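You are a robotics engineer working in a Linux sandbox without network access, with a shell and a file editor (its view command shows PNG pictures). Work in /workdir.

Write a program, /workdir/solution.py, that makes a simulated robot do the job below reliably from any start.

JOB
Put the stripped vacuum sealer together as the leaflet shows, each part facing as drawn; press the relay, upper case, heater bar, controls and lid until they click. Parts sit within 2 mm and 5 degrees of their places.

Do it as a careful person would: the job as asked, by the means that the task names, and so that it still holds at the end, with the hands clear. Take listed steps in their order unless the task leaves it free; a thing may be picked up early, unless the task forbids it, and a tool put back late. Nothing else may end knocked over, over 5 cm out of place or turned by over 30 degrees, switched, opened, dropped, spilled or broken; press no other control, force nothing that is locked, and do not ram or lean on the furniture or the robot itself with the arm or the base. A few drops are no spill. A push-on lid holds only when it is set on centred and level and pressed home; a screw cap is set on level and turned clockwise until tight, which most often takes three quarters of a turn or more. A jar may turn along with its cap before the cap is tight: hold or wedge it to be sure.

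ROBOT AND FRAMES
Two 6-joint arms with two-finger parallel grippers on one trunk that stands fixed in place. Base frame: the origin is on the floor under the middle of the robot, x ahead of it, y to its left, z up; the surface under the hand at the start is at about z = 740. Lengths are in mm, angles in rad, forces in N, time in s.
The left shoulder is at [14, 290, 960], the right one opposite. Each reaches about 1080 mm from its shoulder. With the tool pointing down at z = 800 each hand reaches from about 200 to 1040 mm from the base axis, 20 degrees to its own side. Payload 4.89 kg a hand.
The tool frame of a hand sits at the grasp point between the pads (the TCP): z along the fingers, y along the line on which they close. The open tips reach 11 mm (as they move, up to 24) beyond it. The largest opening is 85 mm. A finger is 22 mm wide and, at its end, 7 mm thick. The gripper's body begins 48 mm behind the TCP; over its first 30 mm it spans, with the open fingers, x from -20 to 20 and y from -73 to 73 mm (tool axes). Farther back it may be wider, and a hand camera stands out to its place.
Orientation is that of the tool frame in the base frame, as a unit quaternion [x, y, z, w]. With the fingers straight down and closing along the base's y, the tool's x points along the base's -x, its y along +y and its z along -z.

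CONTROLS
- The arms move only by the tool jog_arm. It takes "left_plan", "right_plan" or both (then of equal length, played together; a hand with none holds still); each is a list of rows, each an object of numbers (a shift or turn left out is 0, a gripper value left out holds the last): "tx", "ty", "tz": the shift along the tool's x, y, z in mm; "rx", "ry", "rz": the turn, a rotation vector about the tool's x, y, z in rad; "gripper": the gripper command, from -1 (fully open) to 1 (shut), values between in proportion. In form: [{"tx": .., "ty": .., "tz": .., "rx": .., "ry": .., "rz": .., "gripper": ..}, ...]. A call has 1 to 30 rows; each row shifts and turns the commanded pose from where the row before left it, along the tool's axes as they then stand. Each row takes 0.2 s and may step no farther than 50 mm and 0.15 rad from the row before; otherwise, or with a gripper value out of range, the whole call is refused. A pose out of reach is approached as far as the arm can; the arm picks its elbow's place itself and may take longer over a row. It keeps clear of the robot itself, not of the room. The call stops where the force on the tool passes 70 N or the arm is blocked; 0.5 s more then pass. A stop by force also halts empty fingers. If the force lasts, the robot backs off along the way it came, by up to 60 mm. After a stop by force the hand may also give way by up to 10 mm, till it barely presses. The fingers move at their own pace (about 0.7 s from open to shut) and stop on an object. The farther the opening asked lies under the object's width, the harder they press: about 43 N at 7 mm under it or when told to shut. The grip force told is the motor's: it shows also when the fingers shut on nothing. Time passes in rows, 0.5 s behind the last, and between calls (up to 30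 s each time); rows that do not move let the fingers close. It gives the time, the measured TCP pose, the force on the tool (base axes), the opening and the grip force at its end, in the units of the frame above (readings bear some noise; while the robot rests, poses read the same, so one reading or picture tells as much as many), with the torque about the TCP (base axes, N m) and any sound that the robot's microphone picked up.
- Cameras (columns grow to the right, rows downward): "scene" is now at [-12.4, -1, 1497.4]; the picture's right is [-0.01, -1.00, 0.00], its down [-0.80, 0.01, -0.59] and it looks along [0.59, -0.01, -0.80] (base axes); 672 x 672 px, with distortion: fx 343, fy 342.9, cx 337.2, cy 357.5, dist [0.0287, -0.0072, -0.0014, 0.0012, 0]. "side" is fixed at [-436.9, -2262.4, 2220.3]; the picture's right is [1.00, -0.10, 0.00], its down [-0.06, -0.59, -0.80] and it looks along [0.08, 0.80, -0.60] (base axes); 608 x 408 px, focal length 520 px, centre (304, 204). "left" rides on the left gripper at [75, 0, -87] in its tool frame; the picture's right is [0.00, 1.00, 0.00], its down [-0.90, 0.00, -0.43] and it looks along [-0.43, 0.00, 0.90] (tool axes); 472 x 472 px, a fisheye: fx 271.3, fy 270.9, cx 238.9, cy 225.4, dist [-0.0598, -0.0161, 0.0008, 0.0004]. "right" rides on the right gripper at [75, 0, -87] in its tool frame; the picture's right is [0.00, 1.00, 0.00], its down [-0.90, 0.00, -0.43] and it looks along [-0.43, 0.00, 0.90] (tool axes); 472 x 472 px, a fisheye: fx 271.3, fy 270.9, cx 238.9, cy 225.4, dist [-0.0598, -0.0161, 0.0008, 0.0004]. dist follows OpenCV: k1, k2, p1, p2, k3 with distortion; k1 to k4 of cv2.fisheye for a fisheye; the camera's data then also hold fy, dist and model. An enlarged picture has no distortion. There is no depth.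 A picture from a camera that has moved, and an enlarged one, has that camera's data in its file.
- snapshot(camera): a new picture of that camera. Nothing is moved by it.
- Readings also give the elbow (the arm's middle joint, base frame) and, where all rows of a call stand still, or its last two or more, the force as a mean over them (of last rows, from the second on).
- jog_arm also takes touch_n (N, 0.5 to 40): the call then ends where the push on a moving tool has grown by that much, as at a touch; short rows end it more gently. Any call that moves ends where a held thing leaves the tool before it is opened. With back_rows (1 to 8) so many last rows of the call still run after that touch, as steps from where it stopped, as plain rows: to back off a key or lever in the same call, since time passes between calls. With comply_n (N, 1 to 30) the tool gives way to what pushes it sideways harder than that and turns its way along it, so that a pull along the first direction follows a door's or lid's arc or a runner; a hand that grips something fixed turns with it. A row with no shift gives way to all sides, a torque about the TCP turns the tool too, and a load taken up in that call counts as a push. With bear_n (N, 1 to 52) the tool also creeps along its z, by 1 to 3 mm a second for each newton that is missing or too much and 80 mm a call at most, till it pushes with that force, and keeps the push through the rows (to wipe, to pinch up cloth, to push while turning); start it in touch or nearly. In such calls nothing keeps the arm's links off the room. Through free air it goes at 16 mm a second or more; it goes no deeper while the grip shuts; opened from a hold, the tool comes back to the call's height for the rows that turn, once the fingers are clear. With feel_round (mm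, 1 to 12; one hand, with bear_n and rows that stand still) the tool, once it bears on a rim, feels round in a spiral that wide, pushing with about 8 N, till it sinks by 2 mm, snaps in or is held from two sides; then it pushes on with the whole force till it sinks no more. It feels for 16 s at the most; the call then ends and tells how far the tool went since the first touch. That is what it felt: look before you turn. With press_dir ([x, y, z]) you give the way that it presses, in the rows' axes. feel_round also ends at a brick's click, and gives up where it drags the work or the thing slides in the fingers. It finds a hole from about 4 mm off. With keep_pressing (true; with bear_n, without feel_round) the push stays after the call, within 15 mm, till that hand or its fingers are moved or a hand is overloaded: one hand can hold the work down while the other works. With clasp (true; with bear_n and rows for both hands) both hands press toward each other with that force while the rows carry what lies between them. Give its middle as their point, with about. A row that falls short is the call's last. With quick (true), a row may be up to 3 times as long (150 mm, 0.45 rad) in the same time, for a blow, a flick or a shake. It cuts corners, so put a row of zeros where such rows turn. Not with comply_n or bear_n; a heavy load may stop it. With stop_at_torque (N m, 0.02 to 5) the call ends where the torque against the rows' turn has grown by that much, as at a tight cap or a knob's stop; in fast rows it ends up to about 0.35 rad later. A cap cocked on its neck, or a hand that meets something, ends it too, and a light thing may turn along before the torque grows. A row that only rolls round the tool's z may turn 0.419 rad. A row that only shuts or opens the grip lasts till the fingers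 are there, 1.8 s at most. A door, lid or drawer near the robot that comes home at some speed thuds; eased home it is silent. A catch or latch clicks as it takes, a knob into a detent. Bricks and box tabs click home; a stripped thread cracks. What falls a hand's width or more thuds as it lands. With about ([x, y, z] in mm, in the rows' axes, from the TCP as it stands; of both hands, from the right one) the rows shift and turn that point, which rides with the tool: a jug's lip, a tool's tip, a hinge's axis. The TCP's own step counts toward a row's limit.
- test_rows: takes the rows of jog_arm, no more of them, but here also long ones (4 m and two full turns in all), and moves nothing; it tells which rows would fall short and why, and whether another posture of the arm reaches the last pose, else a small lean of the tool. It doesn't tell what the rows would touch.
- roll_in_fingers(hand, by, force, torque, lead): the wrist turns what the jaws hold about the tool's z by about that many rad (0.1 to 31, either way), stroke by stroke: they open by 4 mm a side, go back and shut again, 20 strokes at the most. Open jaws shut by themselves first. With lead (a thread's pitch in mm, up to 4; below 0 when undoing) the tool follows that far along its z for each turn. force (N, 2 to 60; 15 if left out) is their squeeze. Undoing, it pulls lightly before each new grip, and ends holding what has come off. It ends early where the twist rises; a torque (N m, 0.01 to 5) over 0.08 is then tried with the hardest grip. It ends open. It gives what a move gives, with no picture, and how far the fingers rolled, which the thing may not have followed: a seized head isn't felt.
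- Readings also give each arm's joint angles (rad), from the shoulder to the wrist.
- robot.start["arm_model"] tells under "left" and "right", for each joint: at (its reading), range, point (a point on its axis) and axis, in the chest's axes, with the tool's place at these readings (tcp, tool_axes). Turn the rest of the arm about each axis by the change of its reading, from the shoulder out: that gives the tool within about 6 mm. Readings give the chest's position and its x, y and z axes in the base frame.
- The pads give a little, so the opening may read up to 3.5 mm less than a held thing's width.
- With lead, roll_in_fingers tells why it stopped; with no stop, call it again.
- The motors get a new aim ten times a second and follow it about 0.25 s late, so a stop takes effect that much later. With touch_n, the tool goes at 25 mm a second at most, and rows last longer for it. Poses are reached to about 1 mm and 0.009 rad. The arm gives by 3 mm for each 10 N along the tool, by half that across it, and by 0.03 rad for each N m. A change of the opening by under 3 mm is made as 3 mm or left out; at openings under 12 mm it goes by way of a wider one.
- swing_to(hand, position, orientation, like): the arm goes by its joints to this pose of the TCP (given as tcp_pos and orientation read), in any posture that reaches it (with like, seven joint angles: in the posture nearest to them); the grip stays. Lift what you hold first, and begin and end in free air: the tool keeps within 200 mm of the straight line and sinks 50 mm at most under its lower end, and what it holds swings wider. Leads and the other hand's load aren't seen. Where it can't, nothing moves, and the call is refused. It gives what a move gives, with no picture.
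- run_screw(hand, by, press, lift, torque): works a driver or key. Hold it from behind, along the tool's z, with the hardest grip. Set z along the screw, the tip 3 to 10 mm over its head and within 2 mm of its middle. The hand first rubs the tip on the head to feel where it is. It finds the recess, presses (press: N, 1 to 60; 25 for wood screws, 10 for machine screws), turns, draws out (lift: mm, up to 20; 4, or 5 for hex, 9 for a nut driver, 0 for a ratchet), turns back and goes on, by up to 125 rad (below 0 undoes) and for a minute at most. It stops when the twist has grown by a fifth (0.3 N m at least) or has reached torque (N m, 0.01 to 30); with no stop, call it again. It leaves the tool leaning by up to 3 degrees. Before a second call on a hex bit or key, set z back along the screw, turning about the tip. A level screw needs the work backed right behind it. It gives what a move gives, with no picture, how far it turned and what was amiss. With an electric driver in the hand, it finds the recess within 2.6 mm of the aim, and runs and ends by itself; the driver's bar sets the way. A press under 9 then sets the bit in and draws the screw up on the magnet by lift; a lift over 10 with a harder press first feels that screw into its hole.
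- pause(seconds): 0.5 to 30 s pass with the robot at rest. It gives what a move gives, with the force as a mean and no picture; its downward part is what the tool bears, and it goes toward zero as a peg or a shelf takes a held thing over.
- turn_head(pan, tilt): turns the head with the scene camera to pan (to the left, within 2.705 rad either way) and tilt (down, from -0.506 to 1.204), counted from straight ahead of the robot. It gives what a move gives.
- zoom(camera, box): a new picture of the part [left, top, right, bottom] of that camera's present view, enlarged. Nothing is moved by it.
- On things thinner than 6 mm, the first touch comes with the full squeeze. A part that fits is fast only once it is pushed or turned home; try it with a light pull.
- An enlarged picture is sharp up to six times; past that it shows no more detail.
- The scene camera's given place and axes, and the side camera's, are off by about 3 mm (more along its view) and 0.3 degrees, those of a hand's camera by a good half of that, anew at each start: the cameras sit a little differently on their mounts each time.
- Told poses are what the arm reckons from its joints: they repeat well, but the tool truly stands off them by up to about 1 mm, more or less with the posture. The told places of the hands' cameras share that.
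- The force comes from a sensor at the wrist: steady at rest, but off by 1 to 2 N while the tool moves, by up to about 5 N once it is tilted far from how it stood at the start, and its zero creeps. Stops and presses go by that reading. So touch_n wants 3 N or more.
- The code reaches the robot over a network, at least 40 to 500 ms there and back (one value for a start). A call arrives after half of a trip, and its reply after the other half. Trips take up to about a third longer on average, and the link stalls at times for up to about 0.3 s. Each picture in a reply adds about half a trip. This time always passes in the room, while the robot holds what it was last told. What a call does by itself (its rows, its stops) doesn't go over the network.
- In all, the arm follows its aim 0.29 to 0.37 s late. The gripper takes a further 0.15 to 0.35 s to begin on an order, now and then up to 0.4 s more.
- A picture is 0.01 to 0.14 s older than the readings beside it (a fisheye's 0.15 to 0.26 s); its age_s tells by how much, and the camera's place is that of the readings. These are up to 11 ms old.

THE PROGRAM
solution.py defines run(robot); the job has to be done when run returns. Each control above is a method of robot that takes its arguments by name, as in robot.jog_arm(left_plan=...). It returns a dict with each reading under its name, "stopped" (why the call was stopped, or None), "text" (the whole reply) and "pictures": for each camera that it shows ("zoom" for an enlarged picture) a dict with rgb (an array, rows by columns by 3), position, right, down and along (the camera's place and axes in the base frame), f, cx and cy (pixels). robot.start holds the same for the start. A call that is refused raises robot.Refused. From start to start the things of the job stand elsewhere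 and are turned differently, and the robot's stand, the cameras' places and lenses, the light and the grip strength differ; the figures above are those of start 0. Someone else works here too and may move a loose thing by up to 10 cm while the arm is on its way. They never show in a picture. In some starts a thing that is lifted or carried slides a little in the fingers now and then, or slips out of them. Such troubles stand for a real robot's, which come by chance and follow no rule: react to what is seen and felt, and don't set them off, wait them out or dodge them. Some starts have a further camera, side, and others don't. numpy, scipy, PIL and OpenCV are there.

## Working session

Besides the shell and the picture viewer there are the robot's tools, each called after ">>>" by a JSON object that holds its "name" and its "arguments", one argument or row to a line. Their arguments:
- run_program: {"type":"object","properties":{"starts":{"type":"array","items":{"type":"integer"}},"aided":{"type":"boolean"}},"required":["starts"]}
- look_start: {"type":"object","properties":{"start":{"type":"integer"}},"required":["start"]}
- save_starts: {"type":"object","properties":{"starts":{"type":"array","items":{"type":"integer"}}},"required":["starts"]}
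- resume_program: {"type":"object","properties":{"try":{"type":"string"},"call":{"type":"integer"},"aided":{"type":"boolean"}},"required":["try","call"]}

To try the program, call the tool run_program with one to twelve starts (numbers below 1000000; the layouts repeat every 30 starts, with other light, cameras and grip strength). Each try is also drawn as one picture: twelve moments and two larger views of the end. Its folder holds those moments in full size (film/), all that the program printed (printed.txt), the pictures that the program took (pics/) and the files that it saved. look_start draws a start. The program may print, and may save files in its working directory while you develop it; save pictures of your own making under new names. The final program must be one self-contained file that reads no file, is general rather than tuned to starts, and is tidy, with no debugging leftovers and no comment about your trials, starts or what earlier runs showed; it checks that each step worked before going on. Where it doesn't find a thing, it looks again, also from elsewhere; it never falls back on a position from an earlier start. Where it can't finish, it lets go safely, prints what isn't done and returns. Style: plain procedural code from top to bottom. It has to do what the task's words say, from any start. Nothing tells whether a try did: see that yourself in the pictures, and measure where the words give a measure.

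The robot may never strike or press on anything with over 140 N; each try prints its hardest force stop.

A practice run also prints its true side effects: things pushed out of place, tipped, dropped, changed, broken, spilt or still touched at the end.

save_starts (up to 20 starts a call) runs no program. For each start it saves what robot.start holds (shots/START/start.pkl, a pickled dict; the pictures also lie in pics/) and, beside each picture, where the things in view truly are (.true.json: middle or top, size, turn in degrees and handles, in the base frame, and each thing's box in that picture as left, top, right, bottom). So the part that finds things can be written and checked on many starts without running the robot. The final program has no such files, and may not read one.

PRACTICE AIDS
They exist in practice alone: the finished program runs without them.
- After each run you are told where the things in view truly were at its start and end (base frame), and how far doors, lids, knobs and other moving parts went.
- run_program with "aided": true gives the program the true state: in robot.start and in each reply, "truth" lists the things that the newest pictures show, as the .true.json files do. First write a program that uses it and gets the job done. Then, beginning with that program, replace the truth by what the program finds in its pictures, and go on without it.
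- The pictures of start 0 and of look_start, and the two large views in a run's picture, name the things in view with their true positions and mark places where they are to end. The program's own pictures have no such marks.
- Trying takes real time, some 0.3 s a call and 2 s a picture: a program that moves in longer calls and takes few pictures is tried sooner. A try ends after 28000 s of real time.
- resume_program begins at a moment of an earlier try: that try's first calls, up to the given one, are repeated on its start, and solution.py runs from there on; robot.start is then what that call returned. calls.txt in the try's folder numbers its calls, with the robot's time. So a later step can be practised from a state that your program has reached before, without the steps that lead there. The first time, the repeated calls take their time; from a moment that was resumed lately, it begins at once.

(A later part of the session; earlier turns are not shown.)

```bash
cd /workdir; cat src/g_seat.py; cat dev/drop.py dev/hook.py dev/build.sh dev/dropbuild.sh dev/ed.py
```

```text
# ---------------------------------------------------------------- fitting parts
# A seat: the part, where its foot is at home in the lower case's frame, how far it goes in, and whether it clicks.

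SEATS = [dict(kind=kind, place=np.array(place, float), depth=depth, clicks=clicks) for kind, place, depth, clicks in [
    ('valve', (90, 40, 6), 6, False), ('pump', (0, 40, 6), 6, False), ('transformer', (-94, 40, 6), 6, False),
    ('pipe', (60, 40, 33), 8, False),
    ('filter', (100, -25, 6), 6, False), ('relay', (48, -25, 6), 6, True), ('board', (-52, -25, 11), 8, False),
    ('upper case', (0, 0, 20), 8, True),
    ('tray', (0, -21, 34), 8, False), ('heater', (0, -55, 34), 8, True),
    ('gasket', (0, -21, 38), 10, False),
    ('knob', (-97, 42, 62), 10, True), ('catch', (-129, -30, 34), 8, True), ('catch', (129, -30, 34), 8, True),
    ('blue key', (102, 42, 57), 5, True), ('orange key', (67, 42, 57), 5, True), ('green key', (32, 42, 57), 5, True),
    ('display', (-30, 42, 56.5), 5.5, True),
    ('lid', (0, -30.4, 35.6), 6.4, True),
]]
BLUNT = ('tray', 'gasket')
TOPS = {'pump': [(30, 0, 35)], 'upper case': [(0, 40.5, RIDGE)], 'tray': [(-82, 0, 14), (82, 0, 14)],
        'gasket': [(-90, 0, 12), (90, 0, 12)]}
PRESS = 34
LOOKOUTS = [(x, y) for x in (740, 460) for y in (-250, 250)]


def build(job):
    """The shape of the sealer as far as it is put together."""
    pieces = SHAPES['lower case']
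    for seat in job['done']:
        if seat['kind'] == 'upper case':
            pieces = [block(0, 0, 280, 132, 0, 20, 'dark')]
        pieces = pieces + [moved(piece, seat['place']) for piece in SHAPES[seat['kind']]]
    job['built'] = dict(shape(pieces), symmetry=1)


def sight_case(job):
    """Look at the case from near by; this also shows how far off the head's camera is."""
    case = job['case']
    seen = middle_of(job, case)
    locate(job, overlook(job, seen, heading(case['pose'][:3, 1])), case, 28)
    off = (seen - middle_of(job, case))[:2]
    if np.linalg.norm(job['slant'] + off) < 28:
        job['slant'] = job['slant'] + off
        for thing in placed_things(job, case):
            thing['pose'] = pose((*-off, 0)) @ thing['pose']
    job['case_sighted'] = True


def refit_case(job, views, others, reach):
    """Draw the case's pose onto the views; gives the share of its edges that they bear out."""
    frame, merit = refine(views, job['built'], job['case']['pose'], (reach, reach, 0, 0, 0, reach ** 2 / 600), others)
    job['case']['pose'] = flat(*frame[:2, 3], TABLE, heading(frame[:3, 0]))
    return merit


def refit_load(job, views):
    """See whether the held part has slid in the fingers; the freer a slide is, the better it has to fit."""
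    load = job['load']
    tool, pitch = here(job, load['hand']), 5 / load['model']['size'].max()
    fits = [refine(views, load['model'], gripped(job), (x, 0.3, z, 0.002, turn, 0.003), [fingers(job, load['hand'])],
                   tool[:3, :3]) for x, z, turn in ((0.3, 0.3, 0.002), (0.3, 8, pitch), (6, 8, pitch))]
    best = np.argmax(np.array([merit for _, merit in fits]) - (0, 0.12, 0.22))
    if best:
        load['held'] = inverse(tool) @ fits[best][0]


def seated_tool(job, seat):
    """The tool pose that puts the held part at home, turned the way that suits the arm."""
    load, now = job['load'], aimed(job, job['load']['hand'])
    return min((home @ inverse(load['held']) for home in homes(job, seat)), key=lambda tool: unease(
        job, load['hand'], tool) + 1.5 * np.linalg.norm(spin_of(tool @ inverse(now))))


def still_to_go(job, seat):
    """How far the held part is above its seat."""
    return gripped(job)[2, 3] - TABLE - seat['place'][2]


def line_up(job, seat):
    """Look at the part and its seat together, and bring the one straight over the other."""
    load = job['load']
    hand, model = load['hand'], load['model']
    views = study(job, hand, model, raised(gripped(job), -seat['depth'] / 2), 14)
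    refit_load(job, views)
    if seat['kind'] != 'upper case':
        refit_case(job, views, [fingers(job, hand), (model, gripped(job))], 1.8)
    trim(job, hand, raised(seated_tool(job, seat), still_to_go(job, seat)), load['held'][:3, 3])


def bring_over(job, seat):
    """Carry the held part over the case, make sure that the case is there, and lower the part to just above its seat."""
    load = job['load']
    hand, model = load['hand'], load['model']
    aside = -110 * job['case']['pose'][:3, 1] * (seat['kind'] == 'upper case')
    up, over = flight(job, hand, pose(aside) @ seated_tool(job, seat))
    travel(job, hand, [up, over], settle=True)
    view = look(job, hand, carry(job['case']['pose'], seat['place'][None]), 110)
    if refit_case(job, [view], [fingers(job, hand), (model, gripped(job))], 4) < 0.35:
        lose(job, job['case'], 'is not where it was seen')
    tool = seated_tool(job, seat)
    if aside.any():
        travel(job, hand, [raised(tool, still_to_go(job, seat))])
    travel(job, hand, [raised(tool, seat['depth'] + 5)], pace=3, settle=True, touch_n=6)


def sink(job, seat, force):
    shift(job, job['load']['hand'], -UP * (still_to_go(job, seat) + 6 + force / 2), pace=1, touch_n=force)
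    return still_to_go(job, seat)


def tuck_in(job, seat):
    """For a long part without lead-in: dip one end into the recess, feel for its sides, slide to its end and lower the rest."""
    load = job['load']
    tool, foot, dip = seated_tool(job, seat), load['held'][:3, 3], 0.05
    rise = dip * load['model']['size'][0] / 2
    steps = [(-1.5, 0, 7 + rise, dip), (-1.5, 0, 1 + rise, dip), (-1.5, 1.6, 1 + rise, dip), (-1.5, -1.6, 1 + rise, dip),
             (-1.5, 0, 1 + rise, dip), (1.3, 0, 1 + rise, dip), (1.3, 0, rise / 2, dip / 2), (1, 0, 0.5, 0)]
    frames = [tool @ nudge(np.eye(4), foot, np.array([x, y, -up, 0, -pitch, 0])) for x, y, up, pitch in steps]
    move(job, load['hand'], frames, pace=0.6, touch_n=15)


def insert(job, seat):
    """Lower the held part into its seat, press it home and let go."""
    hand, clicks = job['load']['hand'], job['clicks']
    bring_over(job, seat)
    for attempt in range(4):
        line_up(job, seat)
        if seat['kind'] in BLUNT:
            tuck_in(job, seat)
        left = sink(job, seat, 10)
        if left > seat['depth'] - 2 and attempt:
            jog(job, hand, [{}] * 3, bear_n=12, feel_round=3)
            left = still_to_go(job, seat)
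        if left < seat['depth'] - 1 and job['clicks'] == clicks and (seat['clicks'] or left > 0.8):
            left = sink(job, seat, PRESS if seat['clicks'] else 20)
        if left < (seat['depth'] - 2 if attempt else 2.4) or job['clicks'] > clicks:
            release(job, 3.5 if seat['kind'] == 'lid' else 8)
            shift(job, hand, 25 * UP)
            return
        travel(job, hand, [raised(aimed(job, hand), seat['depth'] + 5 - left)], pace=4, settle=True)
    raise Hitch(f'the {seat["kind"]} did not go into its seat')


def press(job, hand, seat, top):
    """Push on a point of a part in its seat with the shut fingertips; gives how far it stands proud."""
    point = carry(job['case']['pose'], seat['place'] + top)
    tool = grasp_pose(point, yaw_and_tilt(aimed(job, hand))[0], 0, 0)
    grip(job, hand, 0)
    travel(job, hand, [raised(tool, 20), raised(tool, 11)], settle=True)
    move(job, hand, [raised(tool, -20 if seat['clicks'] else -8)], pace=1, touch_n=40 if seat['clicks'] else 8)
    proud = here(job, hand)[2, 3] - tool[2, 3]
    move(job, hand, [raised(tool, 20)])
    return proud


def prove(job, hand, thing, seat, clicks):
    """Make sure that a part is home: by its click, or by feeling its height if it makes none."""
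    if job['clicks'] > clicks:
        return
    model = MODELS[seat['kind']]
    heights = [press(job, hand, seat, top) for top in TOPS.get(seat['kind'], [(0, 0, model['size'][2])])]
    level = max(np.abs(heights)) < 2
    if job['clicks'] > clicks or (level and not seat['clicks']):
        return
    thing['fell'] = True
    if min(heights) < -4:
        lose(job, thing, 'is not in its seat')
    home = min(homes(job, seat), key=lambda frame: np.linalg.norm(spin_of(frame @ inverse(thing['pose']))))
    thing['pose'] = raised(home, max(np.mean(heights), 0))
    thing['strayed'] = True
    raise Hitch(f'the {thing["kind"]} is not home')


def search_again(job, thing):
    """Search for a lost part: by turns with the head's camera, and with a hand's where the head's may not see it."""
    spots = [thing['last'], job['case']['pose'][:3, 3], *LOOKOUTS]
    while thing['pose'] is None and job['case']['pose'] is not None and job['searches'] < 2 * len(spots):
        number, by_hand = divmod(job['searches'], 2)
        job['searches'] += 1
        if not by_hand:
            survey(job, 'aside' if number % 2 else 'high', thing)
        elif spots[number] is not None:
            spot = np.r_[spots[number][:2], TABLE]
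            hand = overlook(job, spot + 50 * UP, 0)
            thing['pose'] = pose(spot) @ resting(MODELS[thing['kind']])
            locate(job, hand, thing, 150, True)


def recover(job, thing, seat):
    """After a hitch: get clear, find again what is lost, and put down what is held."""
    for hand in SIDE:
        if not job['parked'].get(hand):
            shift(job, hand, UP * max(TABLE + 150 - here(job, hand)[2, 3], 0))
    if job['load'] and width(job, job['load']['hand']) < job['load']['width'] - 1.5:
        thing.update(last=gripped(job)[:3, 3], fell=True)
        job.update(load=None, shunned=[], refuted=[])
    for place in ('high', 'aside', 'high'):
        if job['case']['pose'] is None:
            survey(job, place)
    if job['case']['pose'] is None:
        return
    if job['load']:
        put_down(job, seat)
    elif thing['pose'] is None:
        thing['strayed'] = True
        search_again(job, thing)


def fit_part(job, seat):
    """Fetch, stand up and fit one part, starting afresh after each hitch; tells whether it is in."""
    thing = max((thing for thing in job['loose'] if thing['kind'] == seat['kind']),
                key=lambda thing: thing['pose'] is not None)
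    job.update(shunned=[], refuted=[], searches=0)
    hitched = False
    for _ in range(20):
        try:
            if hitched or thing['pose'] is None or job['case']['pose'] is None:
                hitched = False
                recover(job, thing, seat)
            if thing['pose'] is None or job['case']['pose'] is None:
                return False
            if not job['case_sighted']:
                sight_case(job)
            plan = take(job, thing, seat)
            if plan['purpose'] != 'seat':
                put_down(job, seat, plan['purpose'] == 'turn')
                continue
            clicks = job['clicks']
            insert(job, seat)
            prove(job, plan['hand'], thing, seat, clicks)
            job['loose'] = [other for other in job['loose'] if other is not thing]
            job['done'].append(seat)
            build(job)
            return True
        except Hitch as hitch:
            print(f'{hitch}; trying again')
            hitched = True
    return False


def begin(robot):
    job = dict(robot=robot, read=dict(robot.start), mount={}, cast={}, lens={}, parked={}, clicks=0, load=None,
               slant=np.zeros(2), clutter=np.zeros((1, 1)), done=[], refuted=[], shunned=[], case_sighted=False,
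               case=dict(kind='lower case', pose=None, strayed=False),
               loose=[dict(kind=seat['kind'], pose=None, last=None, strayed=False, fell=False) for seat in SEATS])
    job['aim'] = {hand: here(job, hand)[:3, :3] for hand in SIDE}
    build(job)
    robot.turn_head(pan=0, tilt=0.9)
    for hand in SIDE:
        park(job, hand, 'high')
        calibrate(job, hand)
    job['lens']['scene'] = robot.snapshot(camera='scene')['pictures']['scene']
    survey(job)
    return job


def run(robot):
    job = begin(robot)
    for seat in SEATS:
        if not fit_part(job, seat):
            break
    for hand in SIDE:
        park(job, hand, 'aside')
    missing = [seat['kind'] for seat in SEATS[len(job['done']):]]
    print('Not fitted: ' + ', '.join(missing) if missing else 'The sealer is put together.')

# dev only: let each part fall once, to exercise the recovery
import os as _os
_bo = bring_over; _dropped = set()
def bring_over(job, seat):
    n = len(job['done'])
    if n in _dropped or seat['kind'] not in DROP_KINDS:
        return _bo(job, seat)
    _dropped.add(n)
    rng = np.random.default_rng(n + 100 * SEED + int(job['case']['pose'][0, 3]))
    hand = job['load']['hand']; now = aimed(job, hand)
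    tool = seated_tool(job, seat)
    over = rng.random() < OVER
    spot = carry(job['case']['pose'], (rng.uniform(-130, 130), rng.uniform(-60, 60), 0)) if over else now[:3, 3] + 0.3 * (tool[:3, 3] - now[:3, 3])
    aim = tool_pose((*spot[:2], tool[2, 3]), yaw_and_tilt(tool)[0] + rng.uniform(-.3, .3), rng.uniform(-TILT, TILT) * (not is_long(job['load']['model'])))
    up, top = flight(job, hand, aim)
    travel(job, hand, [up, top], settle=True)
    if ROLL and seat['kind'] in ROLL:
        jog(job, hand, [dict(tz=-20)] + [dict(rx=0.13)] * 7)
    _log(' HITCH DROP %s at %s' % ('case' if over else 'table', here(job, hand)[:3, 3].round()))
    grip(job, hand, job['load']['span'] + 25)
    if ROLL and seat['kind'] in ROLL:
        jog(job, hand, [dict(tz=-30)] + [dict(rx=-0.13)] * 7)
    shift(job, hand, 60 * UP); grip(job, hand, 0)
    raise Hitch('dropped')


# ======== dev instrumentation
import pickle as _pk, time as _tm, traceback as _tb, sys as _sys
np.set_printoptions(precision=2, suppress=True, linewidth=250)
_L = open('log.txt', 'w', buffering=1); _V = []; _J = {}; _T0 = _tm.time()
def _log(*a): print(*a, file=_L)
def _p(F):
    if F is None: return None
    return '[%.1f %.1f %.1f | %.1f %.1f %.1f]' % (*F[:3, 3], *np.degrees(Rotation.from_matrix(F[:3, :3]).as_euler('xyz')))
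def _wrap(name, after=None, before=None):
    f = globals()[name]
    def g(*a, **k):
        if before: before(*a, **k)
        r = f(*a, **k)
        if after: after(r, *a, **k)
        return r
    globals()[name] = g
_N = [0]
class _Rob:
    def __init__(s, r): s._r = r; s.start = r.start; s.Refused = r.Refused
    def __getattr__(s, n):
        def g(*a, **k):
            _N[0] += 1
            r = getattr(s._r, n)(*a, **k)
            if r.get('truth'): _J['truth'] = r['truth']
            return r
        return g
def _ajog(r, job, hand, rows, **o):
    R = job['read']; F = here(job, hand); y, t = yaw_and_tilt(F)
    txt = [l for l in R['text'].split('\n') if not l.startswith(('left_', 'right_', 't:', 'chest', 'head', 'truth')) and l.strip() and 'joints allow' not in l]
    txt = ['TOUCH' + l[14:18] if 'changed by as much' in l else l for l in txt]
    _log('   #%d t%.0f %s n%d %s -> %s y%.1f t%.1f F%s w%.1f/%.0f %s' % (_N[0], R['t'], hand[0], len(rows), o or '', F[:3, 3].round(1), np.degrees(y), np.degrees(t), R[hand + '_contact_force'], R[hand + '_width'], R[hand + '_gripper_force'], ' | '.join(txt)[:600]))
_wrap('jog', _ajog)
def _who():
    f = _sys._getframe(3)
    return f.f_back.f_code.co_name if f.f_code.co_name == 'study' else f.f_code.co_name
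def _aview(v, *a, **k):
    v['id'] = len(_V); v['fits'] = []
    _V.append(dict(id=v['id'], tag=_who() + ':' + _J.get('kind', ''), jpg=cv2.imencode('.png' if v['rgb'].shape[0] < 500 else '.jpg', v['rgb'])[1], frame=v['frame'], f=v['f'], centre=v['centre'], fits=v['fits'], truth=_J.get('truth'), call=_N[0], done=len(_J['job']['done'])))
    if len(a) > 1 and a[1] in SIDE: _V[-1].update(tool=here(a[0], a[1]), width=width(a[0], a[1]), hand=a[1])
_wrap('look', _aview); _wrap('head_view', _aview)
def _afit(r, views, model, frame, *a):
    nm = ([k for k, m in MODELS.items() if m is model] + ['built' if 'symmetry' in model else 'gasket' if model['size'][0] > 199 else 'hand'])[0]
    f = _sys._getframe(2)
    while f.f_code.co_name in ('<genexpr>', 'g'): f = f.f_back
    who = f.f_code.co_name
    for v in views: v['fits'].append((nm, frame, r[0], r[1], who))
    _log('     best v%d %s %s m%.2f d%s' % (views[0]['id'], who, nm, r[1], _p(pose(carry(r[0], model['middle']) - carry(frame, model['middle']), (r[0] @ inverse(frame))[:3, :3]))))
_wrap('refine', _afit)
def _asight(r, view, sheet, model, *a, **k):
    if _sys._getframe(2).f_code.co_name not in ('survey', 'stray_sightings'): _log('     sightings v%d' % view['id'], ['%.2f' % x for x, _ in r])
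_wrap('sightings', _asight)
_wrap('stray_sightings', lambda r, job, view, sheet, thing, *a: _log('     sightings v%d' % view['id'], ['%.2f' % x for x, _ in r[:6]], r and _p(r[0][1]), [(t['centre'], t['yaw'], t['tilt']) for t in _J.get('truth', []) if thing['kind'] in t['name']]))
def _asurvey(r, job, *a):
    _log(' survey', a[:1], '; '.join('%s %s' % (t['kind'], None if t['pose'] is None else '%.2f %s' % (t['rating'], middle_of(job, t)[:2].round())) for t in [job['case'], *job['loose']]))
    _V[-1].update(things=[(t['kind'], t['pose']) for t in placed_things(job)], clutter=job['clutter'])
_wrap('survey', _asurvey)
_wrap('build', None, lambda job: _J.update(job=job))
_wrap('calibrate', lambda r, job, hand: _log(' calibrate', hand, r, _p(job['mount'][hand]), job['cast'][hand]))
_wrap('locate', lambda r, job, hand, thing, *a: _log('  located', thing['kind'], _p(thing['pose']), middle_of(job, thing)))
_wrap('best_plan', lambda r, *a: _log('  plan', *{k: (round(float(v), 1) if isinstance(v, float) else v) for k, v in r.items() if k != 'hold'}.values()))
_wrap('take', lambda r, job, *a: _log('  held', _p(job['load']['held']), 'vs plan', _p(job['load']['held'] @ r['hold'])))
_wrap('put_down', lambda r, job, seat, *a: _log('  put down'))
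_wrap('still_to_go', lambda r, job, seat: _sys._getframe(2).f_code.co_name in ('insert', 'sink') and _J.get('stg') != _N[0] and (_J.update(stg=_N[0]) or _log('      to go %.1f' % r, 'off', (inverse(job['case']['pose']) @ gripped(job))[:2, 3] - seat['place'][:2])))
_wrap('press', lambda r, *a: _log('  proud %.1f' % r))
_wrap('corner_cuts', lambda r, *a: r > 0 and _J.get('cut') != round(r, 2) and (_J.update(cut=round(r, 2)) or _log('     cuts %.2f' % r)))
def _bpart(job, seat):
    _J['kind'] = seat['kind']; _log('== %s (call %d, %.0f s real)' % (seat['kind'], _N[0], _tm.time() - _T0))
    _J.setdefault('states', {})[_N[0]] = _pk.dumps({k: v for k, v in job.items() if k not in ('robot', 'read', 'built')})
_wrap('fit_part', None, _bpart)
_hinit = Hitch.__init__
Hitch.__init__ = lambda s, m: (_log(' HITCH', m), _hinit(s, m))[1]
_run = run
def run(robot):
    try:
        _run(_Rob(robot))
    except Exception:
        _log(_tb.format_exc()); print(_tb.format_exc()[-400:])
    _log('end %.0f s real, %d calls, %d views' % (_tm.time() - _T0, _N[0], len(_V)))
    _pk.dump(dict(views=_V, states=_J.get('states')), open('log.pkl', 'wb'))
#!/bin/bash
cd /workdir; cat src/*.py > solution.py
if [ "$1" != final ]; then cat dev/hook.py >> solution.py; [ -n "$1" ] && echo "$1" >> solution.py; fi
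python3 -m pyflakes solution.py 2>/dev/null | head; python3 -m py_compile solution.py
#!/bin/bash
# dropbuild.sh 'SEED=1;OVER=1;...'  (append the drop harness to solution.py)
cd /workdir; sed -i "s/for _ in range(20):/for _ in range(12):/; /; trying again/d" solution.py
(echo "import warnings;warnings.simplefilter('ignore')"; echo "DROP_KINDS=[s['kind'] for s in SEATS if s['kind']!='upper case'];SEED=1;OVER=1;TILT=0.3;ROLL=()"; echo "$1"; cat dev/drop.py) >> solution.py
def sub(f,a,b,n=1):
    f='/workdir/'+f;s=open(f).read()
    assert s.count(a)==n,(f,a,s.count(a))
    open(f,'w').write(s.replace(a,b))
def between(f,a,b,new):
    f='/workdir/'+f;s=open(f).read();i=s.index(a);j=s.index(b,i) if b else len(s)
    open(f,'w').write(s[:i]+new+s[j:])
A,B,C,D,T,F,G,H='src/a_geom.py','src/b_parts.py','src/c_find.py','src/d_hand.py','src/e_table.py','src/f_pick.py','src/g_seat.py','dev/hook.py'
```

```bash
cd /workdir; bash dev/build.sh; cat dev/s.py dev/sd.sh
```

```text
import sys,glob,re
for d in sorted(glob.glob(f'/workdir/runs/{sys.argv[1]}*')):
    print('#',d.split('/')[-1]);out=''
    for l in open(d+'/log.txt'):
        l=l.rstrip()
        if l.startswith('=='): out+='\n'+re.sub(r' \(call (\d+).*',r'@\1:',l[3:])
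        elif 'HITCH' in l: out+=' !'+l[7:60]+'!'
        elif l.startswith('  held'): out+=' T'
        elif l.startswith('  plan') and (float(l.split()[1])>15 or 'seat' not in l): w=l.split();out+=' P%s%s%.0f'%(w[2][0],w[-1][0],float(w[1]))
        elif 'sightings' in l: out+=' s'+'/'.join(re.findall(r"'0\.(\d+)'",l)[:1])
        elif ' best ' in l: w=l.split();out+=' '+{'refit_case':'C','refit_load':'h'}.get(w[2],w[2][0])+re.search(r'm(\d\.\d+)',l)[1][2:]
        elif 'to go' in l: out+=' >'+l.split()[2]
        elif 'heard' in l: out+=' '+re.search(r'heard: ([^|]*)',l)[1].strip().upper()
        elif 'feel_round' in l: out+=' FEEL'
        elif l.startswith('  proud'): out+=' ['+l.split()[1]+']'
        elif ' cuts ' in l: out+=' k'+l.split()[1]
        elif l.startswith('  inspect'): w=re.findall(r'-?\d+\.\d*',l);out+=' [z%.1f r%.1f,%.1f]'%tuple(float(w[k]) for k in(3,4,5))
        elif l.startswith(' survey'): out+=' SURVEY'+''.join(' no '+x for x in re.findall(r'([a-z ]+) None',l))
        elif l.startswith('end') or 'Error' in l: out+='\n'+l
    print(out)
python3 /workdir/dev/s.py $1 | sed -E 's/ [lhcC][0-9]{2}//g; s/ !dropped!//; s/; trying again//g; s/ at \[[^]]*\]//; s/!the [a-z]* (key |case )?(is not where it was seen)!/!gone!/g; s/ heard//g' | cut -c1-${2:-700}
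```

>>> {"name": "run_program", "arguments": {
  "starts": [3,6,7,9,1,2],
  "aided": true
}}

```text
start 3: the program ran to its end; ended at 959 s after 475 calls; force stops 0; side effects: none; picture: runs/020_start3/film.png
truly, at the start (base frame, mm): lower case middle [493.0, -84.0, 754.0], turned -88.0 degrees; transformer middle [480.0, -414.0, 759.0], turned 71.0 degrees; small pump middle [580.0, -454.0, 757.0], turned -30.0 degrees; air valve middle [317.0, -287.0, 757.0], turned -55.0 degrees; air filter middle [675.0, -258.0, 750.0], turned 172.0 degrees; air pipe middle [727.0, -456.0, 748.0], turned -44.0 degrees; control board middle [736.0, -290.0, 748.0], turned -90.0 degrees; drip tray middle [545.0, 303.0, 747.0], turned -176.0 degrees; oblong gasket middle [557.0, 243.0, 746.0], turned -3.0 degrees; relay middle [528.0, -304.0, 747.0], turned -68.0 degrees; upper case middle [688.0, -72.0, 766.0], turned -92.0 degrees; heater bar middle [545.0, 368.0, 746.0], turned 1.0 degrees; lid catch middle [649.0, -311.0, 746.0], turned 14.0 degrees; lid catch middle [478.0, -310.0, 746.0], turned 148.0 degrees; green key top middle [572.0, -390.0, 747.0], turned -149.0 degrees; orange key top middle [299.0, -390.0, 747.0], turned 4.0 degrees
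truly, at the end (base frame, mm): lower case middle [494.0, -84.0, 754.0], turned -88.0 degrees; transformer middle [530.0, 11.0, 765.0], turned 92.0 degrees; small pump middle [533.0, -83.0, 763.0], turned -88.0 degrees; air valve middle [537.0, -173.0, 763.0], turned -88.0 degrees; air filter middle [472.0, -185.0, 756.0], turned 175.0 degrees; air pipe middle [536.0, -144.0, 781.0], turned -89.0 degrees; control board middle [467.0, -33.0, 759.0], turned -88.0 degrees; drip tray middle [473.0, -85.0, 781.0], turned 92.0 degrees; oblong gasket middle [472.0, -84.0, 784.0], turned -88.0 degrees; relay middle [470.0, -133.0, 756.0], turned -88.0 degrees; upper case middle [494.0, -84.0, 786.0], turned -88.0 degrees; heater bar middle [439.0, -86.0, 780.0], turned -88.0 degrees; lid catch middle [459.0, 44.0, 783.0], turned -88.0 degrees; lid catch middle [468.0, -214.0, 783.0], turned 91.0 degrees; green key top middle [537.0, -115.0, 804.0], turned -88.0 degrees; orange key top middle [538.0, -150.0, 804.0], turned 92.0 degrees
solution.py:1747: UserWarning: Gimbal lock detected. Setting third angle to zero since it is not possible to uniquely determine all angles.
  if after: after(r, *a, **k)
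The sealer is put together.

start 6: the program ran to its end; ended at 1219 s after 529 calls; force stops 0; side effects: none; picture: runs/020_start6/film.png
truly, at the start (base frame, mm): lower case middle [453.0, -27.0, 754.0], turned 171.0 degrees; transformer middle [541.0, -253.0, 759.0], turned 55.0 degrees; small pump middle [551.0, -361.0, 757.0], turned -31.0 degrees; air valve middle [415.0, -464.0, 757.0], turned 133.0 degrees; air filter middle [274.0, -210.0, 750.0], turned 45.0 degrees; air pipe middle [848.0, -328.0, 748.0], turned 23.0 degrees; control board middle [670.0, -443.0, 748.0], turned 172.0 degrees; drip tray middle [501.0, 337.0, 747.0], turned -8.0 degrees; oblong gasket middle [542.0, 255.0, 746.0], turned 2.0 degrees; relay middle [658.0, -364.0, 747.0], turned 169.0 degrees; upper case middle [690.0, -60.0, 766.0], turned -91.0 degrees; heater bar middle [609.0, 405.0, 746.0], turned -172.0 degrees; lid catch middle [710.0, -283.0, 746.0], turned 178.0 degrees; lid catch middle [763.0, -407.0, 746.0], turned 0.0 degrees; green key top middle [720.0, -225.0, 747.0], turned -170.0 degrees; orange key top middle [644.0, -498.0, 747.0], turned 54.0 degrees
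truly, at the end (base frame, mm): lower case middle [453.0, -28.0, 754.0], turned 171.0 degrees; transformer middle [539.0, -82.0, 765.0], turned -9.0 degrees; small pump middle [447.0, -67.0, 763.0], turned 171.0 degrees; air valve middle [358.0, -54.0, 763.0], turned 171.0 degrees; air filter middle [359.0, 12.0, 756.0], turned 49.0 degrees; air pipe middle [388.0, -58.0, 781.0], turned -8.0 degrees; control board middle [509.0, -11.0, 759.0], turned 171.0 degrees; drip tray middle [456.0, -7.0, 781.0], turned -9.0 degrees; oblong gasket middle [456.0, -7.0, 784.0], turned -9.0 degrees; relay middle [410.0, 4.0, 756.0], turned 171.0 degrees; upper case middle [453.0, -28.0, 786.0], turned 171.0 degrees; heater bar middle [462.0, 26.0, 780.0], turned 171.0 degrees; lid catch middle [331.0, 22.0, 783.0], turned 171.0 degrees; lid catch middle [585.0, -18.0, 783.0], turned -9.0 degrees; green key top middle [415.0, -65.0, 804.0], turned 172.0 degrees; orange key top middle [381.0, -59.0, 804.0], turned -9.0 degrees
the upper case is not home; trying again
solution.py:1747: UserWarning: Gimbal lock detected. Setting third angle to zero since it is not possible to uniquely determine all angles.
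  if after: after(r, *a, **k)
The sealer is put together.

start 7: the program ran to its end; ended at 1413 s after 606 calls; force stops 0; side effects: none; picture: runs/020_start7/film.png
truly, at the start (base frame, mm): lower case middle [500.0, 171.0, 754.0], turned -7.0 degrees; transformer middle [799.0, -54.0, 759.0], turned -160.0 degrees; small pump middle [532.0, -163.0, 757.0], turned 178.0 degrees; air valve middle [524.0, -303.0, 757.0], turned 99.0 degrees; air filter middle [560.0, -249.0, 750.0], turned -95.0 degrees; air pipe middle [648.0, -223.0, 748.0], turned 142.0 degrees; control board middle [881.0, -181.0, 748.0], turned 58.0 degrees; drip tray middle [715.0, 506.0, 747.0], turned -1.0 degrees; oblong gasket middle [569.0, 440.0, 746.0], turned -6.0 degrees; relay middle [571.0, -58.0, 747.0], turned -125.0 degrees; upper case middle [771.0, 139.0, 766.0], turned -91.0 degrees; heater bar middle [691.0, 618.0, 746.0], turned -56.0 degrees; lid catch middle [417.0, -66.0, 746.0], turned 156.0 degrees; lid catch middle [697.0, -47.0, 746.0], turned 160.0 degrees; green key top middle [469.0, -250.0, 747.0], turned 144.0 degrees; orange key top middle [754.0, -174.0, 747.0], turned -121.0 degrees
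truly, at the end (base frame, mm): lower case middle [500.0, 171.0, 754.0], turned -6.0 degrees; transformer middle [411.0, 220.0, 765.0], turned 174.0 degrees; small pump middle [504.0, 210.0, 763.0], turned -6.0 degrees; air valve middle [594.0, 201.0, 763.0], turned 174.0 degrees; air filter middle [597.0, 136.0, 756.0], turned -94.0 degrees; air pipe middle [564.0, 204.0, 781.0], turned 174.0 degrees; control board middle [446.0, 152.0, 759.0], turned -6.0 degrees; drip tray middle [497.0, 150.0, 781.0], turned -6.0 degrees; oblong gasket middle [497.0, 150.0, 784.0], turned -6.0 degrees; relay middle [545.0, 141.0, 756.0], turned -6.0 degrees; upper case middle [500.0, 171.0, 786.0], turned -6.0 degrees; heater bar middle [494.0, 116.0, 780.0], turned -6.0 degrees; lid catch middle [368.0, 154.0, 783.0], turned 174.0 degrees; lid catch middle [625.0, 128.0, 783.0], turned -6.0 degrees; green key top middle [536.0, 209.0, 804.0], turned 173.0 degrees; orange key top middle [571.0, 206.0, 804.0], turned 175.0 degrees
the left hand was stopped on its way; trying again
the left hand was stopped on its way; trying again
the left hand was stopped on its way; trying again
the fingers missed the filter; trying again
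the filter is not where it was seen; trying again
solution.py:1747: UserWarning: Gimbal lock detected. Setting third angle to zero since it is not possible to uniquely determine all angles.
  if after: after(r, *a, **k)
The sealer is put together.

start 9: the program ran to its end; ended at 959 s after 452 calls; force stops 0; side effects: none; picture: runs/020_start9/film.png
truly, at the start (base frame, mm): lower case middle [543.0, 89.0, 754.0], turned -92.0 degrees; transformer middle [595.0, -292.0, 759.0], turned -102.0 degrees; small pump middle [738.0, -255.0, 757.0], turned 79.0 degrees; air valve middle [305.0, -199.0, 757.0], turned 180.0 degrees; air filter middle [510.0, -130.0, 750.0], turned -36.0 degrees; air pipe middle [543.0, -216.0, 748.0], turned -32.0 degrees; control board middle [636.0, -104.0, 748.0], turned -171.0 degrees; drip tray middle [559.0, 496.0, 747.0], turned 34.0 degrees; oblong gasket middle [550.0, 399.0, 746.0], turned -3.0 degrees; relay middle [649.0, -316.0, 747.0], turned -91.0 degrees; upper case middle [701.0, 79.0, 766.0], turned -91.0 degrees; heater bar middle [608.0, 594.0, 746.0], turned -173.0 degrees; lid catch middle [737.0, -124.0, 746.0], turned 36.0 degrees; lid catch middle [641.0, -162.0, 746.0], turned 164.0 degrees; green key top middle [376.0, -91.0, 747.0], turned -50.0 degrees; orange key top middle [725.0, -175.0, 747.0], turned -99.0 degrees
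truly, at the end (base frame, mm): lower case middle [544.0, 89.0, 754.0], turned -92.0 degrees; transformer middle [587.0, 181.0, 765.0], turned -92.0 degrees; small pump middle [584.0, 87.0, 763.0], turned -92.0 degrees; air valve middle [581.0, -3.0, 763.0], turned -92.0 degrees; air filter middle [516.0, -10.0, 756.0], turned -32.0 degrees; air pipe middle [582.0, 27.0, 781.0], turned -92.0 degrees; control board middle [521.0, 142.0, 759.0], turned -92.0 degrees; drip tray middle [523.0, 89.0, 781.0], turned 88.0 degrees; oblong gasket middle [523.0, 90.0, 784.0], turned -92.0 degrees; relay middle [517.0, 42.0, 756.0], turned -92.0 degrees; upper case middle [544.0, 89.0, 786.0], turned -92.0 degrees; heater bar middle [489.0, 91.0, 780.0], turned 88.0 degrees; lid catch middle [509.0, -39.0, 783.0], turned -93.0 degrees; lid catch middle [518.0, 219.0, 783.0], turned -92.0 degrees; green key top middle [584.0, 55.0, 804.0], turned -92.0 degrees; orange key top middle [583.0, 20.0, 804.0], turned -92.0 degrees
solution.py:1747: UserWarning: Gimbal lock detected. Setting third angle to zero since it is not possible to uniquely determine all angles.
  if after: after(r, *a, **k)
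The sealer is put together.

start 1: the program ran to its end; ended at 1051 s after 491 calls; force stops 0; side effects: none; picture: runs/020_start1/film.png
truly, at the start (base frame, mm): lower case middle [504.0, -18.0, 754.0], turned -92.0 degrees; transformer middle [432.0, -207.0, 759.0], turned -115.0 degrees; small pump middle [426.0, -388.0, 757.0], turned 178.0 degrees; air valve middle [372.0, -332.0, 757.0], turned -40.0 degrees; air filter middle [723.0, -206.0, 750.0], turned -150.0 degrees; air pipe middle [747.0, -418.0, 748.0], turned 94.0 degrees; control board middle [796.0, -282.0, 748.0], turned -2.0 degrees; drip tray middle [617.0, 370.0, 747.0], turned -21.0 degrees; oblong gasket middle [625.0, 282.0, 746.0], turned -1.0 degrees; relay middle [671.0, -326.0, 747.0], turned 110.0 degrees; upper case middle [693.0, -15.0, 766.0], turned -90.0 degrees; heater bar middle [526.0, 462.0, 746.0], turned 171.0 degrees; lid catch middle [592.0, -292.0, 746.0], turned 82.0 degrees; lid catch middle [357.0, -152.0, 746.0], turned 173.0 degrees; green key top middle [599.0, -165.0, 747.0], turned 79.0 degrees; orange key top middle [524.0, -331.0, 747.0], turned 157.0 degrees
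truly, at the end (base frame, mm): lower case middle [504.0, -17.0, 754.0], turned -92.0 degrees; transformer middle [547.0, 74.0, 765.0], turned -92.0 degrees; small pump middle [545.0, -18.0, 763.0], turned -92.0 degrees; air valve middle [542.0, -109.0, 763.0], turned -92.0 degrees; air filter middle [476.0, -116.0, 756.0], turned -143.0 degrees; air pipe middle [543.0, -79.0, 781.0], turned 88.0 degrees; control board middle [481.0, 35.0, 759.0], turned -92.0 degrees; drip tray middle [484.0, -16.0, 781.0], turned -92.0 degrees; oblong gasket middle [484.0, -16.0, 784.0], turned -92.0 degrees; relay middle [478.0, -65.0, 756.0], turned 88.0 degrees; upper case middle [504.0, -17.0, 786.0], turned -92.0 degrees; heater bar middle [449.0, -16.0, 780.0], turned -92.0 degrees; lid catch middle [479.0, 112.0, 783.0], turned 88.0 degrees; lid catch middle [470.0, -145.0, 783.0], turned 89.0 degrees; green key top middle [545.0, -51.0, 804.0], turned 89.0 degrees; orange key top middle [544.0, -86.0, 804.0], turned 88.0 degrees
solution.py:1747: UserWarning: Gimbal lock detected. Setting third angle to zero since it is not possible to uniquely determine all angles.
  if after: after(r, *a, **k)
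The sealer is put together.

start 2: the program ran to its end; ended at 1296 s after 522 calls; force stops 1, the hardest at 70 N; side effects: none; picture: runs/020_start2/film.png
truly, at the start (base frame, mm): lower case middle [578.0, 135.0, 754.0], turned -90.0 degrees; transformer middle [505.0, -67.0, 759.0], turned -108.0 degrees; small pump middle [806.0, -247.0, 757.0], turned 164.0 degrees; air valve middle [591.0, -266.0, 757.0], turned -100.0 degrees; air filter middle [816.0, -172.0, 750.0], turned 21.0 degrees; air pipe middle [754.0, -65.0, 748.0], turned -67.0 degrees; control board middle [466.0, -135.0, 748.0], turned 4.0 degrees; drip tray middle [510.0, 572.0, 747.0], turned 46.0 degrees; oblong gasket middle [466.0, 448.0, 746.0], turned 169.0 degrees; relay middle [653.0, -221.0, 747.0], turned -178.0 degrees; upper case middle [739.0, 151.0, 766.0], turned -89.0 degrees; heater bar middle [751.0, 517.0, 746.0], turned -13.0 degrees; lid catch middle [693.0, -184.0, 746.0], turned -144.0 degrees; lid catch middle [457.0, -359.0, 746.0], turned -166.0 degrees; green key top middle [604.0, -166.0, 747.0], turned 109.0 degrees; orange key top middle [446.0, -235.0, 747.0], turned 41.0 degrees
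truly, at the end (base frame, mm): lower case middle [580.0, 135.0, 754.0], turned -89.0 degrees; transformer middle [619.0, 229.0, 765.0], turned -89.0 degrees; small pump middle [620.0, 136.0, 763.0], turned -89.0 degrees; air valve middle [621.0, 46.0, 763.0], turned -89.0 degrees; air filter middle [556.0, 35.0, 756.0], turned 25.0 degrees; air pipe middle [621.0, 76.0, 781.0], turned -89.0 degrees; control board middle [555.0, 187.0, 759.0], turned -89.0 degrees; drip tray middle [560.0, 135.0, 781.0], turned 91.0 degrees; oblong gasket middle [466.0, 448.0, 746.0], turned 169.0 degrees; relay middle [556.0, 87.0, 756.0], turned 91.0 degrees; upper case middle [580.0, 135.0, 786.0], turned -89.0 degrees; heater bar middle [371.0, 74.0, 840.0], turned -95.0 degrees; lid catch middle [693.0, -184.0, 746.0], turned -144.0 degrees; lid catch middle [457.0, -359.0, 746.0], turned -166.0 degrees; green key top middle [604.0, -166.0, 747.0], turned 109.0 degrees; orange key top middle [446.0, -235.0, 747.0], turned 41.0 degrees
the tray is not home; trying again
the tray was not between the fingers; trying again
the fingers missed the heater; trying again
the fingers missed the heater; trying again
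the fingers missed the heater; trying again
the fingers missed the heater; trying again
the fingers missed the heater; trying again
the fingers missed the heater; trying again
the fingers missed the heater; trying again
the fingers missed the heater; trying again
the fingers missed the heater; trying again
the fingers missed the heater; trying again
the fingers missed the heater; trying again
the fingers missed the heater; trying again
the fingers missed the heater; trying again
the fingers missed the heater; trying again
the fingers missed the heater; trying again
the heater is not where it was seen; trying again
Not fitted: heater, gasket, knob, catch, catch, blue key, orange key, green key, display, lid
```

```bash
cd /workdir; python3 dev/s.py 020_start2 | cut -c1-900; python3 dev/s.py 020_start7 | cut -c1-400 | head -9;  python3 dev/s.py 020_start6 | grep -i upper | cut -c1-500
```

```text
# 020_start2
 c90 c91 SURVEY
valve@18: s45 l61 l54 l56 s83 l93 l93 c60 T C58 h58 h61 h61 C51 >10.4 >0.1 [0.1]
pump@43: s47 l69 l69 l69 c64 T C59 h64 h67 h67 C66 >10.1 >0.1 [0.2]
transformer@62: s37 l62 l62 c49 T C58 h57 h58 h58 C48 >10.5 >0.3 [-0.7]
pipe@82: s75 l76 c63 T C53 h65 h68 h69 C66 >13.3 >0.2 [-1.5]
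filter@101: s20 l99 c55 T C65 h63 h66 h61 C47 >10.1 >0.2 [0.2]
relay@122: Prt1 s87 l90 l68 l68 k1.60 Prt1 c82 T s86 l92 k0.20 c60 T C55 h52 h70 h76 C57 >11.6 >0.7 SNAP >-1.0
board@151: s50 l78 c77 T C55 h71 h71 h71 C52 >13.0 >0.2 [-0.8]
upper case@170: s63 l75 l75 l75 c72 T C57 h72 h73 h73 >13.1 >1.2 SNAP >0.0
tray@190: s88 l82 c69 T C78 h67 h68 h80 C75 >2.3 >2.3 >2.0 [3.6] [-0.6] !the tray is not home! Plf74 s25 Plf42 !the tray was not between the fingers! s24 SURVEY s68 l77 Prf362 s24 Prf163 c79 T s90 l81 l85 l54 c72 T C70 h66 h66 h67 C65 >3.9 >3.9 >-0.1 [0.1] [0.2]
heater@286: s42 l90 l90 !the fingers missed the heater! s29 l42 l52 l38 !the fingers missed the heater! Pls44 s30 l41 l39 l45 Pls44 !the fingers missed the heater! Pls52 s38 l47 l42 Pls52 !the fingers missed the heater! Plf68 s31 l46 l37 l38 Plf68 c50 T s30 l42 l42 l40 !the fingers missed the heater! s35 l43 l39 l38 !the fingers missed the heater! Prs20 s31 l37 l38 l39 Prs20 !the fingers missed the heater! Pls37 s27 l44 l41 l35 Pls37 !the fingers missed the heater! Prs55 s30 l38 l41 l38 Prs55 !the fingers missed the heater! Plf56 s24 l37 l39 l33 Plf56 c50 T s33 l41 !the fingers missed the heater! s28 l41 l36 l32 !the fingers missed the heater! s18 l56 l56 l50 !the fingers missed the heater! Prs42 s34 l42 Prs42 !the fingers missed the heater! Pls49 s23 l37 l34 l43 Pls49 !the fingers missed the heater! Prf56 s22 l36 l35 l33 Prf56 c48 T s30 l41 l41 l41 !the fingers missed the heater! s09 !t
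end 816 s real, 522 calls, 148 views
# 020_start7
 c87 c86 SURVEY
valve@18: s47 l62 l58 l51 s80 l88 l88 l88 c63 T C58 h58 h61 h69 C49 >10.8 >0.5 [1.1]
pump@43: s50 l71 l71 c60 T !the left hand was stopped on its way! s17 SURVEY s44 l57 l57 l38 Plf41 s15 Plf41 c63 T !the left hand was stopped on its way! s54 SURVEY s46 l61 l61 s50 l74 l74 l44 c56 T C64 !the left hand was stopped on its way! s21 SURVEY s42 l61 l61 l54 Plf108 s16 Plf82 c65 T s52 l75 l74 l67 c61 T C64 h67 h68 h68 C64 >11.3 >0.1 [-0.4]
transformer@151: s41 l58 l57 c55 T C69 h60 h62 h62 C51 >10.3 >0.4 [-0.4]
pipe@170: s74 l76 c75 T C66 h76 h77 h77 C64 >13.1 >0.3 [-1.0]
filter@189: s88 l92 !the fingers missed the filter! s03 !the filter is not where it was seen! s68 SURVEY s48 l62 l62 l50 s76 l87 s71 l86 c53 T C61 h51 h60 h62 C46 >9.9 >0.4 [1.1]
relay@242: Prt2 s83 l78 l78 l64 s70 l73 l59 l57 k1.80 k0.20 Prt2 c56 T s91 l95 k0.10 c53 T C72 h62 h60 h67 C63 >11.1 >1.1 SNAP >-0.5
board@275: s43 l74 c62 T C60 h67 h80 h80 C51 >15.2 >1.2 >1.1 [1.0]
upper case@183: s51 l77 l77 l77 c69 T C68 h82 h84 h84 >12.7 >1.2 >-0.9 [1.4] !the upper case is not home! Prf41 s32 Prf41 c42 T s78 l85 c77 T C71 h82 h84 h84 >12.9 >1.5 SNAP >0.2
```

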